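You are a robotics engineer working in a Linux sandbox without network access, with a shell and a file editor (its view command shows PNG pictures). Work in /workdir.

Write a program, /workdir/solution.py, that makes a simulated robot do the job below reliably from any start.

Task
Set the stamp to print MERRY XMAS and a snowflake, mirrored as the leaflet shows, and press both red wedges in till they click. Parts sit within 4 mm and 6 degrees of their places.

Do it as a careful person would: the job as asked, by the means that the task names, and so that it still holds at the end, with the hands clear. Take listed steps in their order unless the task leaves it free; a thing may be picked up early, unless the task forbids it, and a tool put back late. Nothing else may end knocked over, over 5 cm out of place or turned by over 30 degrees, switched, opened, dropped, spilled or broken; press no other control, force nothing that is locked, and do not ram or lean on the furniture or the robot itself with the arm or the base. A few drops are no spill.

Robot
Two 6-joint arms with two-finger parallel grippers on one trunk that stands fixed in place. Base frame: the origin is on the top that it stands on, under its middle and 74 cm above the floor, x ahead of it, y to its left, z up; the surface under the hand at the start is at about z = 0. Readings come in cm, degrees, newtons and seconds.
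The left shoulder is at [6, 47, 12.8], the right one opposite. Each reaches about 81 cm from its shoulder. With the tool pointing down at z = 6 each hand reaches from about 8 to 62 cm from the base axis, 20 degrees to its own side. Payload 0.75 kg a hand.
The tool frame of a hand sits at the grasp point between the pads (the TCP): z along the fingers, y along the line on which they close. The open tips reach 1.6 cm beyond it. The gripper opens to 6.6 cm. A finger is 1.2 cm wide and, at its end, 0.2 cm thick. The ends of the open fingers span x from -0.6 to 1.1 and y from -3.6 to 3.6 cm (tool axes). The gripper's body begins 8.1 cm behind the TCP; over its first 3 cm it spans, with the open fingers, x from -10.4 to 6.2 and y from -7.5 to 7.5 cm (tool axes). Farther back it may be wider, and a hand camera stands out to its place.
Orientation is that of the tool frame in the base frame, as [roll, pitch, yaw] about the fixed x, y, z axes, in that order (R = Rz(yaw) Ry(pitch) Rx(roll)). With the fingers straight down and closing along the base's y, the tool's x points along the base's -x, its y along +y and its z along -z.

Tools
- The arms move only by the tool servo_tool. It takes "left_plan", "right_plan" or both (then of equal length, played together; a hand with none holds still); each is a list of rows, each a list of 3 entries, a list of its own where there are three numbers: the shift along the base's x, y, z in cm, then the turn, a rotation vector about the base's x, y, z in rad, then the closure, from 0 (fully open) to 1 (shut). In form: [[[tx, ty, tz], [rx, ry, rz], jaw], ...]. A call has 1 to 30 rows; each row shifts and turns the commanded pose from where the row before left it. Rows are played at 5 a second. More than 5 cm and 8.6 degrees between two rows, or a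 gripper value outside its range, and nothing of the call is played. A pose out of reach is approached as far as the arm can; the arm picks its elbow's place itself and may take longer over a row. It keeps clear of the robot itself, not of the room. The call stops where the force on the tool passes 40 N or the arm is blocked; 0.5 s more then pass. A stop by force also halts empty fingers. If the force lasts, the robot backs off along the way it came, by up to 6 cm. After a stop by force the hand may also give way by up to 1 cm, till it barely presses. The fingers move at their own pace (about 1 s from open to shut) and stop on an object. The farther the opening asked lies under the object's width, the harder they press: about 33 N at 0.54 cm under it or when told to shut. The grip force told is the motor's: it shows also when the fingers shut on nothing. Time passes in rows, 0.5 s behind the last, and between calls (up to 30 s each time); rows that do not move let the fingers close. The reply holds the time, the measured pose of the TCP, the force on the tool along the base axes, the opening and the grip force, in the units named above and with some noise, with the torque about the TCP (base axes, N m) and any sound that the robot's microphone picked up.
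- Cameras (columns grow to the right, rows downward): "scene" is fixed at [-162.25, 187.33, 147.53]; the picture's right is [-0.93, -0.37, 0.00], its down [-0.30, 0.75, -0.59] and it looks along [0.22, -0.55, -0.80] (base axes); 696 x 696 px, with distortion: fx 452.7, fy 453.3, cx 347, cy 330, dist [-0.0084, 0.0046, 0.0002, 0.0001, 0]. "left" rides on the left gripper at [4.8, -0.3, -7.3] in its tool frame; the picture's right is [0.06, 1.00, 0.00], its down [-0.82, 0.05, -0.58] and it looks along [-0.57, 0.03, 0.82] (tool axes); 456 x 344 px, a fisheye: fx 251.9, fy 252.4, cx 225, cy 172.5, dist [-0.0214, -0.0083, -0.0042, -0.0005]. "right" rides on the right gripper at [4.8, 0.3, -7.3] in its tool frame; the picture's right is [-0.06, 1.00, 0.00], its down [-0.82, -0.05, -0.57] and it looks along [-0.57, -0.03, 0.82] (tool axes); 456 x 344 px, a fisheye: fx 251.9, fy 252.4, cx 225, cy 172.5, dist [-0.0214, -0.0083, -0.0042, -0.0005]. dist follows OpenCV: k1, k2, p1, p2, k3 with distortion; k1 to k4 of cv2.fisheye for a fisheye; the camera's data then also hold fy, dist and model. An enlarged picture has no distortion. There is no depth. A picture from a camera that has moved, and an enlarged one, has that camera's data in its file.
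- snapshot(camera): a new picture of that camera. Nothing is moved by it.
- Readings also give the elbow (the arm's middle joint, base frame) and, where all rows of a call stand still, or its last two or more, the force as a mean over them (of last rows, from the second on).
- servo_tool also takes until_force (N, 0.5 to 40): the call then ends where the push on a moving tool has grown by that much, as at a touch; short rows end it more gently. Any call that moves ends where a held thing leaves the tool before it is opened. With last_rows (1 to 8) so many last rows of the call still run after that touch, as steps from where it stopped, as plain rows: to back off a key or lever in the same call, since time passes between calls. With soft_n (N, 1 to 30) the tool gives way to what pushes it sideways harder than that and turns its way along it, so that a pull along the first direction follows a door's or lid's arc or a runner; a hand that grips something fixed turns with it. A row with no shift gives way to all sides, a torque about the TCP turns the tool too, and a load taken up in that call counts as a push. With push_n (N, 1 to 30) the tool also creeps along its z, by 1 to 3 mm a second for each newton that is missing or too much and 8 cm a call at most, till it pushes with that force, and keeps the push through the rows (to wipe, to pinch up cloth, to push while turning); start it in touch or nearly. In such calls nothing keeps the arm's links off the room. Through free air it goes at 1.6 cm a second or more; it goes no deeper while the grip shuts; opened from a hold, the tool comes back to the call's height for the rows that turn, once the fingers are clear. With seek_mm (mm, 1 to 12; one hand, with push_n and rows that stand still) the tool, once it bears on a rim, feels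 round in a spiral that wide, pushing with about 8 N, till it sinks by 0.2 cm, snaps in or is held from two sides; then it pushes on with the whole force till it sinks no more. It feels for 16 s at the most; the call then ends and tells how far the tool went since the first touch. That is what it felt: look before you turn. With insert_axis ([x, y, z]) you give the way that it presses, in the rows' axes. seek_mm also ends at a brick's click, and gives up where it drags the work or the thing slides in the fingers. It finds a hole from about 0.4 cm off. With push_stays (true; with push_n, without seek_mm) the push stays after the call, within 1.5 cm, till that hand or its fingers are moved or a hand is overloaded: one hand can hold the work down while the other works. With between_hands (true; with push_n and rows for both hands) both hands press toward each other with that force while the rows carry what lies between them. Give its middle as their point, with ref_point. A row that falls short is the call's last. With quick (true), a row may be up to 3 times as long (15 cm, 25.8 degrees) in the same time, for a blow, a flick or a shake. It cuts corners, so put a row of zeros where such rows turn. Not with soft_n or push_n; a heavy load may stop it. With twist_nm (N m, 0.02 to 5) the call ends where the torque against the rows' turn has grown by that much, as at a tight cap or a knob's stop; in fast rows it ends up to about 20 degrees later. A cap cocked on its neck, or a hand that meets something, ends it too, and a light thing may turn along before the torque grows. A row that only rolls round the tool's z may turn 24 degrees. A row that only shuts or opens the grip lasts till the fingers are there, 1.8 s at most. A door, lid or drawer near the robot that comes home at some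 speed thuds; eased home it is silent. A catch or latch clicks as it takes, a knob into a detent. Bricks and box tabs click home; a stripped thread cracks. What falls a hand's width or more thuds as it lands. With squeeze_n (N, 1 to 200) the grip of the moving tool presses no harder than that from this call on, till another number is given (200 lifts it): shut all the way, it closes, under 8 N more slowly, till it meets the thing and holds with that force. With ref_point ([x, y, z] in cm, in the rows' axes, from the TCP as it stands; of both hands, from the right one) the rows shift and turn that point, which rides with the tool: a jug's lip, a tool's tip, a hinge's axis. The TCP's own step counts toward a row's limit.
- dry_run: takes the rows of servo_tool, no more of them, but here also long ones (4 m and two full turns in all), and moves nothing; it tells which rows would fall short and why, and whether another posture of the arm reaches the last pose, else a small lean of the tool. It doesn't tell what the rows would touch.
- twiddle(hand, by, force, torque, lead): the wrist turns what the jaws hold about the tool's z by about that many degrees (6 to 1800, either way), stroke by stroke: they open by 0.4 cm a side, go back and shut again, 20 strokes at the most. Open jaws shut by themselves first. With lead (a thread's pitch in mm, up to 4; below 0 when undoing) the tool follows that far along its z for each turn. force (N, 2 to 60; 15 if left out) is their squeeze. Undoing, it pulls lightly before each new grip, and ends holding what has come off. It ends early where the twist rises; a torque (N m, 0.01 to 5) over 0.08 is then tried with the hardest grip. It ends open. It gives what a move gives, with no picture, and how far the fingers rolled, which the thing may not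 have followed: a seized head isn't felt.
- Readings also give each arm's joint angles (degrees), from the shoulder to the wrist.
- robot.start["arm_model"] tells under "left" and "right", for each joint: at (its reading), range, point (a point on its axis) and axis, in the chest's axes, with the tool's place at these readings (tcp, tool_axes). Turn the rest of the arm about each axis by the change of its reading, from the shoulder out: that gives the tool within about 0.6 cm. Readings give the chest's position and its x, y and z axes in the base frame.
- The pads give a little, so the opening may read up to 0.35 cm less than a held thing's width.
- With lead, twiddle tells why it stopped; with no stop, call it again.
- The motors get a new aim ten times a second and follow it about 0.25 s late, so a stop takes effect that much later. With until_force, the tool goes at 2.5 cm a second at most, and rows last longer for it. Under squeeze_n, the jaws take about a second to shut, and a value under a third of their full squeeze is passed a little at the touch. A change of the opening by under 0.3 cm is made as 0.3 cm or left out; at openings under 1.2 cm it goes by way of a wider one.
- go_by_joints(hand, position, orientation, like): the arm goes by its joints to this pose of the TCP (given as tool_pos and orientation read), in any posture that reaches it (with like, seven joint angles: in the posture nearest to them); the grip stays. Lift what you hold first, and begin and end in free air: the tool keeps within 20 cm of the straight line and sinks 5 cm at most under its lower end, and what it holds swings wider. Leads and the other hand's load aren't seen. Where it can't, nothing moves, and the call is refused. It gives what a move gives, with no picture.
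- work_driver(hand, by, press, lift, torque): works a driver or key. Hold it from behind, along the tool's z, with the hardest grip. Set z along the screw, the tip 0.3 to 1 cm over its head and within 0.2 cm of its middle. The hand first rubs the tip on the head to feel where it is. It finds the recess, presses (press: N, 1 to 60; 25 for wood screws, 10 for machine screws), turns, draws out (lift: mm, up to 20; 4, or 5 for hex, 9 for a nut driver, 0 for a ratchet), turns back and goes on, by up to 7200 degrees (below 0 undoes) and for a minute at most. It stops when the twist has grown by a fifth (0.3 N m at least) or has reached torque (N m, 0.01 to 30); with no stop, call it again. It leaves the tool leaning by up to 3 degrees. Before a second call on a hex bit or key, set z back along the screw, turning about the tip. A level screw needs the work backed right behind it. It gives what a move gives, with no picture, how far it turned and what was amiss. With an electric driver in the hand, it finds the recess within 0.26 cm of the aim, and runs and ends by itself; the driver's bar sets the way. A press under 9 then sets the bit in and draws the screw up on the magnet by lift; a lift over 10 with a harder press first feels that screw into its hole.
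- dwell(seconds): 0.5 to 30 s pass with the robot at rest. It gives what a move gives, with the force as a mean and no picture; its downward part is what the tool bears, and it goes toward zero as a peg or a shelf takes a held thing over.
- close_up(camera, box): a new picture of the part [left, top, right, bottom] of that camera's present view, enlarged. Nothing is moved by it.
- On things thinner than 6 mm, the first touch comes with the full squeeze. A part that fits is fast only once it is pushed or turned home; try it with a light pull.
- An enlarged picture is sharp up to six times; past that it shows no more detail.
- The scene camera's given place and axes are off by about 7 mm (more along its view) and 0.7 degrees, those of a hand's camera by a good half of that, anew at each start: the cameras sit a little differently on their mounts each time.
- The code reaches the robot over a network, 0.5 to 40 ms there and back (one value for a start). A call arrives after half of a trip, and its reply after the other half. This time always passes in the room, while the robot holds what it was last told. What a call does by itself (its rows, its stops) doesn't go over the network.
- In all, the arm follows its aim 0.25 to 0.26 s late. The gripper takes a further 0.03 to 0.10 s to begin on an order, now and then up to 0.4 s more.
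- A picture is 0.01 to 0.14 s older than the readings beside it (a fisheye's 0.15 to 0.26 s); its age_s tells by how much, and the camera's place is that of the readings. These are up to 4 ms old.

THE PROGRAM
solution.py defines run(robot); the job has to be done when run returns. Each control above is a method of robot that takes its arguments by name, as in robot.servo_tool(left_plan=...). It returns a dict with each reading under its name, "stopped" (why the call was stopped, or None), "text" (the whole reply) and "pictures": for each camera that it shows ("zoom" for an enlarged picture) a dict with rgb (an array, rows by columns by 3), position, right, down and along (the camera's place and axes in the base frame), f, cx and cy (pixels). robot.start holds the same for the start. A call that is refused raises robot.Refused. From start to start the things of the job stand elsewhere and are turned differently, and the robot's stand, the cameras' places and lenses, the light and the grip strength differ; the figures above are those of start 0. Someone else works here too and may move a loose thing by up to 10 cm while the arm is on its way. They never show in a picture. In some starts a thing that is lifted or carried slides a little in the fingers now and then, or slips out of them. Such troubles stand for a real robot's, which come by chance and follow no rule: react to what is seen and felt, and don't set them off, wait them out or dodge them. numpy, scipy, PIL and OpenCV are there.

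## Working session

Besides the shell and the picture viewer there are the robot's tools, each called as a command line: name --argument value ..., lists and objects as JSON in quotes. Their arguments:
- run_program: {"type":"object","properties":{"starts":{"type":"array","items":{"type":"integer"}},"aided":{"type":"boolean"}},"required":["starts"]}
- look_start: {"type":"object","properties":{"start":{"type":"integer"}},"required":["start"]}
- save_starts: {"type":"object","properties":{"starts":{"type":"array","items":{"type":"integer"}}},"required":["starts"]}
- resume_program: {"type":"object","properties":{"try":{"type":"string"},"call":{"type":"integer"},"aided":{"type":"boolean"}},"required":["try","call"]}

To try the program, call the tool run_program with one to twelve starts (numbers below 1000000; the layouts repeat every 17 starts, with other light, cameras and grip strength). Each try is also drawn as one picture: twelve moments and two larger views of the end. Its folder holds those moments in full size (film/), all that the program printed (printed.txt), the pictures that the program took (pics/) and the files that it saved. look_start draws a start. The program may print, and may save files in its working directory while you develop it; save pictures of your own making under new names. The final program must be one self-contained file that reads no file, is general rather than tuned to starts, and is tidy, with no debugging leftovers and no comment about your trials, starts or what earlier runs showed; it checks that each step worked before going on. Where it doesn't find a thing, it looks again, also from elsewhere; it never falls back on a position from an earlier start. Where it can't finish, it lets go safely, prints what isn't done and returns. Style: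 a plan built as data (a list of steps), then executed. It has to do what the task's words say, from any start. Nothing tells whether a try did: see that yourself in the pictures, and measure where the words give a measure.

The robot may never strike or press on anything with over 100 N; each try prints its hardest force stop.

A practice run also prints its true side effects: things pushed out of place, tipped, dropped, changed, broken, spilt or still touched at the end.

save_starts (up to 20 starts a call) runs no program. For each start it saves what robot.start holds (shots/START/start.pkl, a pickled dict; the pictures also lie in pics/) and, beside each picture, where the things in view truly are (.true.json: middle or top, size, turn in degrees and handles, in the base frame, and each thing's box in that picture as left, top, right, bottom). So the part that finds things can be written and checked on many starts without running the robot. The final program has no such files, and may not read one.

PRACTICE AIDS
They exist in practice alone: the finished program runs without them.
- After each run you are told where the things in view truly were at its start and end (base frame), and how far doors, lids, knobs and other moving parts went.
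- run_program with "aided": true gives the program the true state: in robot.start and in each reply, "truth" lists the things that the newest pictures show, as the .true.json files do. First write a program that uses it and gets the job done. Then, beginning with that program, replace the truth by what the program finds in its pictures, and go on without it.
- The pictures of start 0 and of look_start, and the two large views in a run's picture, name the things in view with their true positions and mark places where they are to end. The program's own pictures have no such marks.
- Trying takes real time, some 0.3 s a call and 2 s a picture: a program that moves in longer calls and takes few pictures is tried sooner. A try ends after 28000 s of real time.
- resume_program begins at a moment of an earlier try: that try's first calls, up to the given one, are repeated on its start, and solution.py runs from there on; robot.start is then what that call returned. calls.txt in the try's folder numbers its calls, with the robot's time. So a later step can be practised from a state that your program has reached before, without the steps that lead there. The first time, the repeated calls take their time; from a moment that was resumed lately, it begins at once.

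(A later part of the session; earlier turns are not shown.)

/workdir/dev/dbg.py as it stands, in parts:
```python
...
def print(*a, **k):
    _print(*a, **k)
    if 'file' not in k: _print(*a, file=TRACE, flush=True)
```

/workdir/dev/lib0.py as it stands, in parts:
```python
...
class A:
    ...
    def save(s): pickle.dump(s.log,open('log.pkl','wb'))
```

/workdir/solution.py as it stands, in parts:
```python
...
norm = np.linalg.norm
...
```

run_program --starts '[309,310,311,312,313,314,315,316,321,322,323,324]'

```text
start 309: the program ran to its end; ended at 897 s after 773 calls; force stops 0; side effects: none; picture: runs/042_start309/film.png
truly, at the start (base frame, cm): type holder middle [29.5, -21.5, 0.8], turned -94.0 degrees; letter m block middle [32.7, -11.4, 1.3], turned -153.0 degrees; letter e block middle [39.0, -37.8, 1.3], turned -164.0 degrees; letter r block middle [45.6, -1.3, 1.3], turned -100.0 degrees; letter r block middle [35.3, -34.8, 1.3], turned -82.0 degrees; letter y block middle [38.7, -28.4, 1.3], turned -3.0 degrees; letter x block middle [21.5, -25.0, 1.3], turned -69.0 degrees; letter m block middle [9.9, -23.7, 1.3], turned -96.0 degrees; letter a block middle [26.7, -30.5, 1.3], turned 10.0 degrees; letter s block middle [43.8, -27.8, 1.3], turned 136.0 degrees; snowflake block middle [13.7, -30.6, 1.3], turned -104.0 degrees; red wedge middle [29.0, -1.4, 0.7], turned -62.0 degrees; red wedge middle [39.4, -10.1, 0.7], turned -131.0 degrees; thick rainbow tag middle [40.5, 49.3, 2.3], turned -90.0 degrees; rainbow trimmings board middle [34.0, 46.0, 1.1], turned -90.0 degrees; sample card middle [43.5, 27.5, 0.5], turned -90.0 degrees
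truly, at the end (base frame, cm): type holder middle [29.5, -21.5, 0.8], turned -93.0 degrees; letter m block middle [27.1, -23.8, 1.9], turned -94.0 degrees; letter e block middle [31.5, -24.1, 1.9], turned -93.0 degrees; letter r block middle [31.7, -20.9, 1.9], turned -93.0 degrees; letter r block middle [31.6, -22.5, 1.9], turned -93.0 degrees; letter y block middle [31.8, -19.3, 1.9], turned -93.0 degrees; letter x block middle [27.0, -25.4, 1.9], turned 86.0 degrees; letter m block middle [31.4, -25.6, 1.9], turned -93.0 degrees; letter a block middle [27.2, -22.2, 1.9], turned -94.0 degrees; letter s block middle [27.3, -20.6, 1.9], turned -93.0 degrees; snowflake block middle [27.4, -19.1, 1.9], turned 87.0 degrees; red wedge middle [27.5, -17.4, 1.7], turned 87.0 degrees; red wedge middle [31.9, -17.6, 1.7], turned 87.0 degrees; thick rainbow tag middle [40.5, 49.3, 2.3], turned -90.0 degrees; rainbow trimmings board middle [34.0, 46.0, 1.1], turned -90.0 degrees; sample card middle [43.5, 27.5, 0.5], turned -90.0 degrees
The stamp is set and locked.

start 310: the program ran to its end; ended at 799 s after 695 calls; force stops 0; side effects: none; picture: runs/042_start310/film.png
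truly, at the start (base frame, cm): type holder middle [39.2, -19.7, 0.8], turned -74.0 degrees; letter e block middle [22.5, -15.1, 1.3], turned -143.0 degrees; letter r block middle [23.7, -2.1, 1.3], turned 51.0 degrees; letter r block middle [48.3, -15.6, 1.3], turned 30.0 degrees; letter y block middle [30.2, -19.4, 1.3], turned 44.0 degrees; letter x block middle [26.0, -6.7, 1.3], turned 134.0 degrees; letter m block middle [39.1, -39.9, 1.3], turned 18.0 degrees; letter a block middle [43.2, -9.6, 1.3], turned 71.0 degrees; letter s block middle [30.0, -11.6, 1.3], turned 110.0 degrees; snowflake block middle [19.2, -22.6, 1.3], turned -166.0 degrees; red wedge middle [27.6, -25.0, 0.7], turned 144.0 degrees; red wedge middle [26.7, -32.6, 0.7], turned -179.0 degrees; thick rainbow tag middle [40.5, 49.3, 2.3], turned -90.0 degrees; rainbow trimmings board middle [34.0, 46.0, 1.1], turned -90.0 degrees; sample card middle [43.5, 27.5, 0.5], turned -90.0 degrees; stamp leaflet middle [61.4, -23.0, 13.3], turned -90.0 degrees
truly, at the end (base frame, cm): type holder middle [39.2, -19.8, 0.8], turned -74.0 degrees; letter m block middle [42.4, -23.0, 1.9], turned -74.0 degrees; letter e block middle [41.9, -21.5, 1.9], turned -74.0 degrees; letter r block middle [41.0, -18.4, 1.9], turned -74.0 degrees; letter r block middle [41.5, -19.9, 1.9], turned -74.0 degrees; letter y block middle [40.6, -16.9, 1.9], turned -74.0 degrees; letter x block middle [38.1, -24.2, 1.9], turned -74.0 degrees; letter m block middle [37.7, -22.7, 1.9], turned -74.0 degrees; letter a block middle [37.3, -21.1, 1.9], turned -74.0 degrees; letter s block middle [36.8, -19.6, 1.9], turned -74.0 degrees; snowflake block middle [36.4, -18.1, 1.9], turned 106.0 degrees; red wedge middle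 [35.9, -16.5, 1.7], turned -75.0 degrees; red wedge middle [40.2, -15.3, 1.7], turned 106.0 degrees; thick rainbow tag middle [40.5, 49.3, 2.3], turned -90.0 degrees; rainbow trimmings board middle [34.0, 46.0, 1.1], turned -90.0 degrees; sample card middle [43.5, 27.5, 0.5], turned -90.0 degrees
The stamp is set and locked.

start 311: the program ran to its end; ended at 870 s after 771 calls; force stops 0; side effects: none; picture: runs/042_start311/film.png
truly, at the start (base frame, cm): type holder middle [39.8, -23.3, 0.8], turned -77.0 degrees; letter m block middle [25.2, -19.8, 1.3], turned 5.0 degrees; letter e block middle [27.7, -28.7, 1.3], turned -96.0 degrees; letter r block middle [12.8, -23.8, 1.3], turned -92.0 degrees; letter r block middle [40.2, -33.3, 1.3], turned -9.0 degrees; letter y block middle [43.9, -38.7, 1.3], turned -69.0 degrees; letter x block middle [45.6, -0.8, 1.3], turned 161.0 degrees; letter m block middle [32.9, -44.2, 1.3], turned 110.0 degrees; letter a block middle [21.7, -12.4, 1.3], turned 74.0 degrees; letter s block middle [16.9, -27.8, 1.3], turned 81.0 degrees; snowflake block middle [27.9, -42.6, 1.3], turned 118.0 degrees; red wedge middle [10.4, -31.9, 0.7], turned 48.0 degrees; red wedge middle [45.2, -43.6, 0.7], turned -81.0 degrees; thick rainbow tag middle [40.5, 49.3, 2.3], turned -90.0 degrees; rainbow trimmings board middle [34.0, 46.0, 1.1], turned -90.0 degrees; sample card middle [43.5, 27.5, 0.5], turned -90.0 degrees
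truly, at the end (base frame, cm): type holder middle [39.7, -23.3, 0.8], turned -77.0 degrees; letter m block middle [42.7, -26.7, 1.9], turned -77.0 degrees; letter e block middle [42.4, -25.2, 1.9], turned -77.0 degrees; letter r block middle [41.7, -22.1, 1.9], turned -77.0 degrees; letter r block middle [42.0, -23.7, 1.9], turned -77.0 degrees; letter y block middle [41.4, -20.6, 1.9], turned -77.0 degrees; letter x block middle [38.5, -27.7, 1.9], turned -77.0 degrees; letter m block middle [38.1, -26.2, 1.9], turned -78.0 degrees; letter a block middle [37.8, -24.6, 1.9], turned -78.0 degrees; letter s block middle [37.4, -23.0, 1.9], turned -78.0 degrees; snowflake block middle [37.1, -21.5, 1.9], turned -77.0 degrees; red wedge middle [41.0, -18.9, 1.7], turned -78.0 degrees; red wedge middle [36.7, -19.9, 1.7], turned 102.0 degrees; thick rainbow tag middle [40.5, 49.3, 2.3], turned -90.0 degrees; rainbow trimmings board middle [34.0, 46.0, 1.1], turned -90.0 degrees; sample card middle [43.5, 27.5, 0.5], turned -90.0 degrees
The stamp is set and locked.

start 312: the program ran to its end; ended at 757 s after 657 calls; force stops 0; side effects: none; picture: runs/042_start312/film.png
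truly, at the start (base frame, cm): type holder middle [20.1, -9.2, 0.8], turned -112.0 degrees; letter m block middle [32.1, -22.6, 1.3], turned -8.0 degrees; letter e block middle [46.8, -28.8, 1.3], turned -20.0 degrees; letter r block middle [38.3, -22.9, 1.3], turned -100.0 degrees; letter r block middle [41.3, -42.2, 1.3], turned -44.0 degrees; letter y block middle [21.7, -19.9, 1.3], turned -86.0 degrees; letter x block middle [44.6, -12.5, 1.3], turned 18.0 degrees; letter m block middle [41.6, -31.8, 1.3], turned 126.0 degrees; letter a block middle [27.1, -26.4, 1.3], turned 105.0 degrees; letter s block middle [30.8, -18.7, 1.3], turned -20.0 degrees; snowflake block middle [32.1, -40.5, 1.3], turned -32.0 degrees; red wedge middle [47.7, -24.5, 0.7], turned 140.0 degrees; red wedge middle [33.5, -1.0, 0.7], turned 134.0 degrees; gold joy topper middle [25.5, 9.0, 2.5], turned -90.0 degrees; thick burgundy tag middle [40.5, 5.7, 2.3], turned -90.0 degrees; burgundy trimmings board middle [34.0, 9.0, 1.1], turned -90.0 degrees
truly, at the end (base frame, cm): type holder middle [20.1, -9.2, 0.8], turned -112.0 degrees; letter m block middle [20.7, -13.7, 1.9], turned -112.0 degrees; letter e block middle [21.3, -12.2, 1.9], turned -112.0 degrees; letter r block middle [21.9, -10.8, 1.9], turned -112.0 degrees; letter r block middle [22.4, -9.3, 1.9], turned -112.0 degrees; letter y block middle [23.0, -7.8, 1.9], turned -112.0 degrees; letter x block middle [16.6, -12.0, 1.9], turned -112.0 degrees; letter m block middle [17.1, -10.6, 1.9], turned -112.0 degrees; letter a block middle [17.8, -9.1, 1.9], turned -112.0 degrees; letter s block middle [18.4, -7.6, 1.9], turned 68.0 degrees; snowflake block middle [18.9, -6.1, 1.9], turned 68.0 degrees; red wedge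 middle [23.7, -6.2, 1.7], turned -112.0 degrees; red wedge middle [19.6, -4.6, 1.7], turned 68.0 degrees; rainbow trimmings board middle [34.0, 46.0, 1.1], turned -90.0 degrees; thick rainbow tag middle [40.5, 49.3, 2.3], turned -90.0 degrees; sample card middle [43.5, 27.5, 0.5], turned -90.0 degrees
The stamp is set and locked.

start 313: the program ran to its end; ended at 756 s after 696 calls; force stops 0; side effects: none; picture: runs/042_start313/film.png
truly, at the start (base frame, cm): type holder middle [27.1, -35.1, 0.8], turned 101.0 degrees; letter m block middle [12.3, -21.9, 1.3], turned 173.0 degrees; letter e block middle [26.6, -5.4, 1.3], turned -56.0 degrees; letter r block middle [8.2, -29.4, 1.3], turned 155.0 degrees; letter r block middle [36.7, -42.1, 1.3], turned 172.0 degrees; letter y block middle [43.3, -39.5, 1.3], turned -41.0 degrees; letter x block middle [32.6, -18.5, 1.3], turned 29.0 degrees; letter a block middle [26.3, -24.9, 1.3], turned -70.0 degrees; letter s block middle [34.8, -11.6, 1.3], turned 146.0 degrees; snowflake block middle [25.1, -46.0, 1.3], turned 66.0 degrees; red wedge middle [17.0, -21.2, 0.7], turned -47.0 degrees; red wedge middle [41.7, -25.3, 0.7], turned -9.0 degrees; thick rainbow tag middle [40.5, 49.3, 2.3], turned -90.0 degrees; rainbow trimmings board middle [34.0, 46.0, 1.1], turned -90.0 degrees; sample card middle [43.5, 27.5, 0.5], turned -90.0 degrees; joy tag leaflet middle [62.6, 27.5, 13.3], turned -90.0 degrees
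truly, at the end (base frame, cm): type holder middle [27.2, -35.1, 0.8], turned 101.0 degrees; letter m block middle [24.2, -31.6, 1.9], turned 101.0 degrees; letter e block middle [24.5, -33.1, 1.9], turned 101.0 degrees; letter r block middle [25.1, -36.3, 1.9], turned 101.0 degrees; letter r block middle [24.9, -34.7, 1.9], turned 101.0 degrees; letter y block middle [25.5, -37.8, 1.9], turned 101.0 degrees; letter x block middle [28.6, -30.7, 1.9], turned 101.0 degrees; letter m block middle [28.9, -32.3, 1.9], turned 101.0 degrees; letter a block middle [29.2, -33.8, 1.9], turned 101.0 degrees; letter s block middle [29.5, -35.4, 1.9], turned 101.0 degrees; snowflake block middle [29.8, -37.1, 1.9], turned 101.0 degrees; red wedge middle [25.8, -39.5, 1.7], turned -78.0 degrees; red wedge middle [30.1, -38.6, 1.7], turned -79.0 degrees; thick rainbow tag middle [40.5, 49.3, 2.3], turned -90.0 degrees; rainbow trimmings board middle [34.0, 46.0, 1.1], turned -90.0 degrees; stamp leaflet middle [61.2, -30.0, 13.3], turned -92.0 degrees
The stamp is set and locked.

start 314: the program ran to its end; ended at 800 s after 710 calls; force stops 0; side effects: none; picture: runs/042_start314/film.png
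truly, at the start (base frame, cm): type holder middle [31.7, -17.9, 0.8], turned -120.0 degrees; letter m block middle [29.8, -48.8, 1.3], turned -119.0 degrees; letter e block middle [40.1, -38.0, 1.3], turned -36.0 degrees; letter r block middle [19.1, -1.7, 1.3], turned 159.0 degrees; letter r block middle [22.1, -21.4, 1.3], turned -130.0 degrees; letter y block middle [14.7, -27.5, 1.3], turned 30.0 degrees; letter x block middle [43.3, -18.5, 1.3], turned -7.0 degrees; letter m block middle [31.8, -32.4, 1.3], turned -54.0 degrees; letter a block middle [14.0, -14.0, 1.3], turned 85.0 degrees; letter s block middle [44.7, -10.7, 1.3], turned 89.0 degrees; snowflake block middle [17.4, -36.4, 1.3], turned 53.0 degrees; red wedge middle [25.6, -3.1, 0.7], turned 98.0 degrees; red wedge middle [33.5, -39.3, 0.7], turned 40.0 degrees; thick rainbow tag middle [40.5, 49.3, 2.3], turned -90.0 degrees; rainbow trimmings board middle [34.0, 46.0, 1.1], turned -90.0 degrees; sample card middle [43.5, 27.5, 0.5], turned -90.0 degrees
truly, at the end (base frame, cm): type holder middle [31.6, -18.0, 0.8], turned -120.0 degrees; letter m block middle [28.5, -19.0, 1.9], turned -120.0 degrees; letter e block middle [32.3, -21.2, 1.9], turned -120.0 degrees; letter r block middle [33.8, -18.4, 1.9], turned -120.0 degrees; letter r block middle [33.0, -19.8, 1.9], turned -120.0 degrees; letter y block middle [34.6, -17.0, 1.9], turned -120.0 degrees; letter x block middle [27.7, -20.3, 1.9], turned 60.0 degrees; letter m block middle [31.5, -22.5, 1.9], turned -120.0 degrees; letter a block middle [29.3, -17.6, 1.9], turned -120.0 degrees; letter s block middle [30.1, -16.2, 1.9], turned -120.0 degrees; snowflake block middle [30.8, -14.8, 1.9], turned 60.0 degrees; red wedge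 middle [31.7, -13.4, 1.7], turned 60.0 degrees; red wedge middle [35.5, -15.6, 1.7], turned -120.0 degrees; thick rainbow tag middle [40.5, 49.3, 2.3], turned -90.0 degrees; rainbow trimmings board middle [34.0, 46.0, 1.1], turned -90.0 degrees; sample card middle [43.5, 27.5, 0.5], turned -90.0 degrees
While setting A in row 2: a part is not where it was.
The stamp is set and locked.

start 315: the program ran to its end; ended at 828 s after 727 calls; force stops 0; side effects: none; picture: runs/042_start315/film.png
truly, at the start (base frame, cm): type holder middle [34.1, -23.6, 0.8], turned 179.0 degrees; letter e block middle [42.9, -48.2, 1.3], turned 37.0 degrees; letter r block middle [20.1, -35.3, 1.3], turned -111.0 degrees; letter r block middle [35.7, -46.9, 1.3], turned -117.0 degrees; letter y block middle [45.5, -28.1, 1.3], turned 163.0 degrees; letter x block middle [27.7, -7.5, 1.3], turned -156.0 degrees; letter m block middle [30.2, -40.3, 1.3], turned 99.0 degrees; letter a block middle [43.7, -23.2, 1.3], turned -92.0 degrees; letter s block middle [24.1, -30.3, 1.3], turned -95.0 degrees; snowflake block middle [23.7, -21.5, 1.3], turned -97.0 degrees; red wedge middle [18.5, -47.6, 0.7], turned -152.0 degrees; red wedge middle [24.5, -37.4, 0.7], turned 11.0 degrees; thick rainbow tag middle [40.5, 44.3, 2.3], turned -90.0 degrees; rainbow trimmings board middle [34.0, 41.0, 1.1], turned -90.0 degrees; sample card middle [43.5, 22.5, 0.5], turned -90.0 degrees; joy tag leaflet middle [62.6, 22.5, 13.3], turned -90.0 degrees
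truly, at the end (base frame, cm): type holder middle [34.0, -23.7, 0.8], turned 179.0 degrees; letter m block middle [31.6, -21.4, 1.9], turned 179.0 degrees; letter e block middle [31.5, -25.8, 1.9], turned 179.0 degrees; letter r block middle [33.1, -25.9, 1.9], turned 179.0 degrees; letter r block middle [34.7, -25.9, 1.9], turned 179.0 degrees; letter y block middle [36.3, -25.9, 1.9], turned 179.0 degrees; letter x block middle [30.0, -21.4, 1.9], turned -1.0 degrees; letter m block middle [30.0, -25.8, 1.9], turned 179.0 degrees; letter a block middle [33.2, -21.5, 1.9], turned 179.0 degrees; letter s block middle [34.8, -21.5, 1.9], turned -1.0 degrees; snowflake block middle [36.4, -21.5, 1.9], turned -1.0 degrees; red wedge middle [38.1, -21.6, 1.7], turned -2.0 degrees; red wedge middle [38.0, -26.0, 1.7], turned 179.0 degrees; thick rainbow tag middle [40.5, 44.3, 2.3], turned -90.0 degrees; rainbow trimmings board middle [34.0, 41.0, 1.1], turned -90.0 degrees; sample card middle [43.5, 22.5, 0.5], turned -90.0 degrees
The stamp is set and locked.

start 316: the program ran to its end; ended at 739 s after 674 calls; force stops 0; side effects: none; picture: runs/042_start316/film.png
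truly, at the start (base frame, cm): type holder middle [30.9, -24.3, 0.8], turned -85.0 degrees; letter m block middle [38.7, -13.6, 1.3], turned 164.0 degrees; letter e block middle [43.0, -13.3, 1.3], turned -95.0 degrees; letter r block middle [31.2, -34.1, 1.3], turned 4.0 degrees; letter r block middle [43.2, -21.4, 1.3], turned -121.0 degrees; letter y block middle [17.9, -15.7, 1.3], turned -107.0 degrees; letter x block middle [21.3, -23.5, 1.3], turned -166.0 degrees; letter m block middle [37.9, -38.9, 1.3], turned 81.0 degrees; letter a block middle [20.9, -30.2, 1.3], turned -68.0 degrees; letter s block middle [32.2, -9.1, 1.3], turned -122.0 degrees; snowflake block middle [16.2, -35.8, 1.3], turned 5.0 degrees; red wedge middle [42.4, -31.4, 0.7], turned -110.0 degrees; red wedge middle [28.2, -13.6, 0.7], turned 144.0 degrees; thick rainbow tag middle [40.5, 49.3, 2.3], turned -90.0 degrees; rainbow trimmings board middle [34.0, 46.0, 1.1], turned -90.0 degrees; sample card middle [43.5, 27.5, 0.5], turned -90.0 degrees
truly, at the end (base frame, cm): type holder middle [30.8, -24.3, 0.8], turned -85.0 degrees; letter m block middle [28.9, -26.9, 1.9], turned -85.0 degrees; letter e block middle [33.2, -26.5, 1.9], turned -85.0 degrees; letter r block middle [33.1, -25.0, 1.9], turned -85.0 degrees; letter r block middle [33.0, -23.4, 1.9], turned -85.0 degrees; letter y block middle [32.8, -21.8, 1.9], turned -85.0 degrees; letter x block middle [28.9, -28.5, 1.9], turned 95.0 degrees; letter m block middle [33.3, -28.1, 1.9], turned -85.0 degrees; letter a block middle [28.7, -25.3, 1.9], turned -85.0 degrees; letter s block middle [28.6, -23.8, 1.9], turned 95.0 degrees; snowflake block middle [28.4, -22.2, 1.9], turned 95.0 degrees; red wedge middle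 [32.7, -20.1, 1.7], turned 95.0 degrees; red wedge middle [28.3, -20.5, 1.7], turned -86.0 degrees; thick rainbow tag middle [40.5, 49.3, 2.3], turned -90.0 degrees; rainbow trimmings board middle [34.0, 46.0, 1.1], turned -90.0 degrees; sample card middle [43.5, 27.5, 0.5], turned -90.0 degrees
The stamp is set and locked.

start 321: the program ran to its end; ended at 874 s after 882 calls; force stops 0; side effects: none; picture: runs/042_start321/film.png
truly, at the start (base frame, cm): type holder middle [12.8, -6.7, 0.8], turned 85.0 degrees; letter m block middle [32.9, -4.9, 1.3], turned -9.0 degrees; letter e block middle [32.5, -13.8, 1.3], turned 151.0 degrees; letter r block middle [42.2, -17.6, 1.3], turned 30.0 degrees; letter r block middle [46.2, -25.6, 1.3], turned -57.0 degrees; letter y block middle [29.0, -22.9, 1.3], turned -63.0 degrees; letter x block middle [37.2, -18.0, 1.3], turned -67.0 degrees; letter m block middle [21.9, -24.3, 1.3], turned 162.0 degrees; letter a block middle [39.1, -32.8, 1.3], turned 82.0 degrees; letter s block middle [34.5, -28.7, 1.3], turned -106.0 degrees; snowflake block middle [34.0, -42.1, 1.3], turned -142.0 degrees; red wedge middle [46.6, -13.0, 0.7], turned -45.0 degrees; red wedge middle [27.1, -35.1, 0.7], turned -124.0 degrees; gold joy topper middle [25.5, 9.0, 2.5], turned -90.0 degrees; thick burgundy tag middle [40.5, 5.7, 2.3], turned -90.0 degrees; burgundy trimmings board middle [34.0, 9.0, 1.1], turned -90.0 degrees
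truly, at the end (base frame, cm): type holder middle [15.9, -8.4, 0.8], turned 103.0 degrees; letter m block middle [17.6, -5.6, 1.9], turned 103.0 degrees; letter e block middle [13.3, -6.6, 1.9], turned 103.0 degrees; letter r block middle [13.9, -9.7, 1.9], turned 103.0 degrees; letter r block middle [13.6, -8.1, 1.9], turned 103.0 degrees; letter y block middle [14.3, -11.2, 1.9], turned 104.0 degrees; letter x block middle [17.2, -4.0, 1.9], turned -77.0 degrees; letter m block middle [12.9, -5.0, 1.9], turned 103.0 degrees; letter a block middle [17.9, -7.1, 1.9], turned 103.0 degrees; letter s block middle [18.3, -8.7, 1.9], turned -77.0 degrees; snowflake block middle [18.6, -10.3, 1.9], turned -77.0 degrees; red wedge middle [19.0, -11.9, 1.7], turned -78.0 degrees; red wedge middle [14.7, -12.9, 1.7], turned -78.0 degrees; rainbow trimmings board middle [34.0, 46.0, 1.1], turned -90.0 degrees; thick rainbow tag middle [40.5, 49.3, 2.3], turned -90.0 degrees; sample card middle [43.5, 27.5, 0.5], turned -90.0 degrees
While setting M in row 2: a part is not where it was.
The stamp is set and locked.

start 322: the program ran to its end; ended at 793 s after 694 calls; force stops 0; side effects: none; picture: runs/042_start322/film.png
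truly, at the start (base frame, cm): type holder middle [10.3, -19.9, 0.8], turned 179.0 degrees; letter m block middle [41.5, -47.6, 1.3], turned -71.0 degrees; letter e block middle [32.2, -3.5, 1.3], turned -52.0 degrees; letter r block middle [34.1, -21.1, 1.3], turned -161.0 degrees; letter r block middle [29.4, -42.2, 1.3], turned 88.0 degrees; letter y block middle [34.1, -35.0, 1.3], turned -112.0 degrees; letter x block middle [20.6, -2.2, 1.3], turned -14.0 degrees; letter m block middle [44.1, -31.9, 1.3], turned -137.0 degrees; letter a block middle [27.4, -10.9, 1.3], turned -3.0 degrees; letter s block middle [22.1, -40.1, 1.3], turned -140.0 degrees; snowflake block middle [19.7, -28.5, 1.3], turned 147.0 degrees; red wedge middle [28.5, -19.0, 0.7], turned -141.0 degrees; red wedge middle [39.1, -30.9, 0.7], turned -50.0 degrees; gold joy topper middle [25.5, 9.0, 2.5], turned -90.0 degrees; thick burgundy tag middle [40.5, 5.7, 2.3], turned -90.0 degrees; burgundy trimmings board middle [34.0, 9.0, 1.1], turned -90.0 degrees
truly, at the end (base frame, cm): type holder middle [10.3, -20.0, 0.8], turned 179.0 degrees; letter m block middle [7.9, -17.8, 1.9], turned 179.0 degrees; letter e block middle [7.9, -22.2, 1.9], turned 179.0 degrees; letter r block middle [9.4, -22.2, 1.9], turned 179.0 degrees; letter r block middle [11.0, -22.2, 1.9], turned 179.0 degrees; letter y block middle [12.6, -22.2, 1.9], turned 179.0 degrees; letter x block middle [6.3, -17.7, 1.9], turned -1.0 degrees; letter m block middle [6.3, -22.1, 1.9], turned 179.0 degrees; letter a block middle [9.5, -17.8, 1.9], turned 179.0 degrees; letter s block middle [11.1, -17.8, 1.9], turned -1.0 degrees; snowflake block middle [12.7, -17.8, 1.9], turned 179.0 degrees; red wedge middle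 [14.3, -22.2, 1.7], turned 0.0 degrees; red wedge middle [14.4, -17.8, 1.7], turned -1.0 degrees; rainbow trimmings board middle [34.0, 46.0, 1.1], turned -90.0 degrees; thick rainbow tag middle [40.5, 49.3, 2.3], turned -90.0 degrees; sample card middle [43.5, 27.5, 0.5], turned -90.0 degrees
The stamp is set and locked.

start 323: the program ran to its end; ended at 911 s after 867 calls; force stops 0; side effects: none; picture: runs/042_start323/film.png
truly, at the start (base frame, cm): type holder middle [18.3, -33.8, 0.8], turned -12.0 degrees; letter m block middle [39.5, -6.3, 1.3], turned 153.0 degrees; letter e block middle [36.5, -27.0, 1.3], turned 41.0 degrees; letter r block middle [41.6, -21.0, 1.3], turned 64.0 degrees; letter r block middle [28.0, -26.9, 1.3], turned -83.0 degrees; letter y block middle [25.6, -11.9, 1.3], turned 2.0 degrees; letter x block middle [12.1, -10.0, 1.3], turned 98.0 degrees; letter m block middle [24.4, -22.5, 1.3], turned 136.0 degrees; letter a block middle [28.6, -21.5, 1.3], turned -16.0 degrees; letter s block middle [35.7, -19.7, 1.3], turned 29.0 degrees; snowflake block middle [23.2, -50.4, 1.3], turned 142.0 degrees; red wedge middle [23.4, -42.6, 0.7], turned 118.0 degrees; thick rainbow tag middle [40.5, 49.3, 2.3], turned -90.0 degrees; rainbow trimmings board middle [34.0, 46.0, 1.1], turned -90.0 degrees; sample card middle [43.5, 27.5, 0.5], turned -90.0 degrees; joy tag leaflet middle [62.6, 27.5, 13.3], turned -90.0 degrees
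truly, at the end (base frame, cm): type holder middle [20.3, -30.6, 0.8], turned -29.0 degrees; letter m block middle [21.3, -33.7, 1.9], turned -29.0 degrees; letter e block middle [23.5, -29.8, 1.9], turned -29.0 degrees; letter r block middle [20.7, -28.3, 1.9], turned -29.0 degrees; letter r block middle [22.1, -29.0, 1.9], turned -29.0 degrees; letter y block middle [19.3, -27.5, 1.9], turned -29.0 degrees; letter x block middle [22.7, -34.4, 1.9], turned -29.0 degrees; letter m block middle [24.9, -30.5, 1.9], turned -29.0 degrees; letter a block middle [20.0, -32.9, 1.9], turned -29.0 degrees; letter s block middle [18.6, -32.2, 1.9], turned -29.0 degrees; snowflake block middle [17.2, -31.4, 1.9], turned -30.0 degrees; red wedge middle [17.8, -26.7, 1.7], turned -29.0 degrees; red wedge middle [15.7, -30.5, 1.7], turned -29.0 degrees; thick rainbow tag middle [40.5, 49.3, 2.3], turned -90.0 degrees; rainbow trimmings board middle [34.0, 46.0, 1.1], turned -90.0 degrees; sample card middle [43.5, 27.5, 0.5], turned -90.0 degrees
While setting M in row 1: a part is not where it was.
The stamp is set and locked.

start 324: the program ran to its end; ended at 824 s after 725 calls; force stops 0; side effects: none; picture: runs/042_start324/film.png
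truly, at the start (base frame, cm): type holder middle [38.0, -21.6, 0.8], turned 1.0 degrees; letter m block middle [24.6, -9.4, 1.3], turned -174.0 degrees; letter e block middle [32.1, -13.2, 1.3], turned -124.0 degrees; letter r block middle [27.5, -2.5, 1.3], turned -5.0 degrees; letter r block middle [24.1, -23.6, 1.3], turned -174.0 degrees; letter y block middle [29.5, -54.3, 1.3], turned 107.0 degrees; letter x block middle [26.3, -30.0, 1.3], turned -68.0 degrees; letter m block middle [25.2, -34.2, 1.3], turned -68.0 degrees; letter a block middle [35.4, -40.4, 1.3], turned -159.0 degrees; letter s block middle [44.5, -4.5, 1.3], turned -74.0 degrees; snowflake block middle [35.9, -35.4, 1.3], turned -66.0 degrees; red wedge middle [18.4, -33.6, 0.7], turned 105.0 degrees; thick rainbow tag middle [40.5, 49.3, 2.3], turned -90.0 degrees; rainbow trimmings board middle [34.0, 46.0, 1.1], turned -90.0 degrees; sample card middle [43.5, 27.5, 0.5], turned -90.0 degrees; joy tag leaflet middle [62.6, 27.5, 13.3], turned -90.0 degrees
truly, at the end (base frame, cm): type holder middle [38.0, -21.6, 0.8], turned 1.0 degrees; letter m block middle [40.5, -23.7, 1.9], turned 1.0 degrees; letter e block middle [40.4, -19.3, 1.9], turned 1.0 degrees; letter r block middle [37.2, -19.4, 1.9], turned 1.0 degrees; letter r block middle [38.8, -19.4, 1.9], turned 1.0 degrees; letter y block middle [35.6, -19.5, 1.9], turned 1.0 degrees; letter x block middle [42.1, -23.7, 1.9], turned -179.0 degrees; letter m block middle [42.0, -19.3, 1.9], turned 1.0 degrees; letter a block middle [38.9, -23.7, 1.9], turned 1.0 degrees; letter s block middle [37.3, -23.8, 1.9], turned -179.0 degrees; snowflake block middle [35.8, -23.8, 1.9], turned -179.0 degrees; red wedge middle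 [34.0, -23.9, 1.7], turned -179.0 degrees; red wedge middle [33.9, -19.5, 1.7], turned 2.0 degrees; thick rainbow tag middle [40.5, 49.3, 2.3], turned -90.0 degrees; rainbow trimmings board middle [34.0, 46.0, 1.1], turned -90.0 degrees; sample card middle [43.5, 27.5, 0.5], turned -90.0 degrees
The stamp is set and locked.
```

```bash
cd /workdir && cat > dev/tol.py <<'E'
import numpy as np
# holder; then m e r r y x m a s * wedge wedge : x y yaw (true end values as reported)
D={309:"29.5 -21.5 -93|27.1 -23.8 -94|31.5 -24.1 -93|31.7 -20.9 -93|31.6 -22.5 -93|31.8 -19.3 -93|27.0 -25.4 86|31.4 -25.6 -93|27.2 -22.2 -94|27.3 -20.6 -93|27.4 -19.1 87|27.5 -17.4 87|31.9 -17.6 87",
310:"39.2 -19.8 -74|42.4 -23.0 -74|41.9 -21.5 -74|41.0 -18.4 -74|41.5 -19.9 -74|40.6 -16.9 -74|38.1 -24.2 -74|37.7 -22.7 -74|37.3 -21.1 -74|36.8 -19.6 -74|36.4 -18.1 106|35.9 -16.5 -75|40.2 -15.3 106",
311:"39.7 -23.3 -77|42.7 -26.7 -77|42.4 -25.2 -77|41.7 -22.1 -77|42.0 -23.7 -77|41.4 -20.6 -77|38.5 -27.7 -77|38.1 -26.2 -78|37.8 -24.6 -78|37.4 -23.0 -78|37.1 -21.5 -77|41.0 -18.9 -78|36.7 -19.9 102",
312:"20.1 -9.2 -112|20.7 -13.7 -112|21.3 -12.2 -112|21.9 -10.8 -112|22.4 -9.3 -112|23.0 -7.8 -112|16.6 -12.0 -112|17.1 -10.6 -112|17.8 -9.1 -112|18.4 -7.6 68|18.9 -6.1 68|23.7 -6.2 -112|19.6 -4.6 68",
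313:"27.2 -35.1 101|24.2 -31.6 101|24.5 -33.1 101|25.1 -36.3 101|24.9 -34.7 101|25.5 -37.8 101|28.6 -30.7 101|28.9 -32.3 101|29.2 -33.8 101|29.5 -35.4 101|29.8 -37.1 101|25.8 -39.5 -78|30.1 -38.6 -79",
314:"31.6 -18.0 -120|28.5 -19.0 -120|32.3 -21.2 -120|33.8 -18.4 -120|33.0 -19.8 -120|34.6 -17.0 -120|27.7 -20.3 60|31.5 -22.5 -120|29.3 -17.6 -120|30.1 -16.2 -120|30.8 -14.8 60|31.7 -13.4 60|35.5 -15.6 -120",
315:"34.0 -23.7 179|31.6 -21.4 179|31.5 -25.8 179|33.1 -25.9 179|34.7 -25.9 179|36.3 -25.9 179|30.0 -21.4 -1|30.0 -25.8 179|33.2 -21.5 179|34.8 -21.5 -1|36.4 -21.5 -1|38.1 -21.6 -2|38.0 -26.0 179",
316:"30.8 -24.3 -85|28.9 -26.9 -85|33.2 -26.5 -85|33.1 -25.0 -85|33.0 -23.4 -85|32.8 -21.8 -85|28.9 -28.5 95|33.3 -28.1 -85|28.7 -25.3 -85|28.6 -23.8 95|28.4 -22.2 95|32.7 -20.1 95|28.3 -20.5 -86",
321:"15.9 -8.4 103|17.6 -5.6 103|13.3 -6.6 103|13.9 -9.7 103|13.6 -8.1 103|14.3 -11.2 104|17.2 -4.0 -77|12.9 -5.0 103|17.9 -7.1 103|18.3 -8.7 -77|18.6 -10.3 -77|19.0 -11.9 -78|14.7 -12.9 -78",
322:"10.3 -20.0 179|7.9 -17.8 179|7.9 -22.2 179|9.4 -22.2 179|11.0 -22.2 179|12.6 -22.2 179|6.3 -17.7 -1|6.3 -22.1 179|9.5 -17.8 179|11.1 -17.8 -1|12.7 -17.8 179|14.3 -22.2 0|14.4 -17.8 -1",
323:"20.3 -30.6 -29|21.3 -33.7 -29|23.5 -29.8 -29|20.7 -28.3 -29|22.1 -29.0 -29|19.3 -27.5 -29|22.7 -34.4 -29|24.9 -30.5 -29|20.0 -32.9 -29|18.6 -32.2 -29|17.2 -31.4 -30|17.8 -26.7 -29|15.7 -30.5 -29",
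324:"38.0 -21.6 1|40.5 -23.7 1|40.4 -19.3 1|37.2 -19.4 1|38.8 -19.4 1|35.6 -19.5 1|42.1 -23.7 -179|42.0 -19.3 1|38.9 -23.7 1|37.3 -23.8 -179|35.8 -23.8 -179|34.0 -23.9 -179|33.9 -19.5 2"}
S="MERRYXMAS*ww"
slots=[(s,np.array([-3.99 if s=='w' else 3.95-1.58*i,y])) for l,y in(("MERRYw",2.2),("XMAS*w",-2.2)) for i,s in enumerate(l)]
for n,t in D.items():
    v=np.array([[float(a) for a in p.split()] for p in t.split('|')]); h=v[0]; a=np.radians(h[2])
    loc=(v[1:,:2]-h[:2])@np.array([[np.cos(a),-np.sin(a)],[np.sin(a),np.cos(a)]])
    d=[];an=[];used=set()
    for s,p,y in zip(S,loc,v[1:,2]):
        k=min((k for k,q in enumerate(slots) if q[0]==s),key=lambda k:np.linalg.norm(slots[k][1]-p)); used.add(k)
        d.append(np.linalg.norm(slots[k][1]-p)); per=180 if s in'XS*w' else 360; an.append(abs((y-h[2]+per/2)%per-per/2))
    print(n,'slots',len(used),'max mm %.1f'%(10*max(d)),'max deg',max(an))
E
python3 dev/tol.py; python3 - <<'E'
from PIL import Image
import glob
W=Image.new('RGB',(1280,960))
for i,d in enumerate(sorted(glob.glob('/workdir/runs/042_start*'))):
    f=sorted(glob.glob(d+'/pics/*_zoom.png'))[-1]
    W.paste(Image.open(f).convert('RGB').resize((320,320)),(320*(i%4),320*(i//4)))
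W.save('/workdir/dev/a.png')
E
md5sum solution.py runs/042_start324/solution.py
```

```text
309 slots 12 max mm 1.4 max deg 1.0
310 slots 12 max mm 1.1 max deg 1.0
311 slots 12 max mm 1.4 max deg 1.0
312 slots 12 max mm 1.4 max deg 0.0
313 slots 12 max mm 1.3 max deg 1.0
314 slots 12 max mm 1.1 max deg 0.0
315 slots 12 max mm 1.1 max deg 1.0
316 slots 12 max mm 1.1 max deg 1.0
321 slots 12 max mm 1.3 max deg 1.0
322 slots 12 max mm 1.0 max deg 1.0
323 slots 12 max mm 1.2 max deg 1.0
324 slots 12 max mm 1.4 max deg 1.0
4f99a3580d62448cca6d060d2201b0c3  solution.py
4f99a3580d62448cca6d060d2201b0c3  runs/042_start324/solution.py
```

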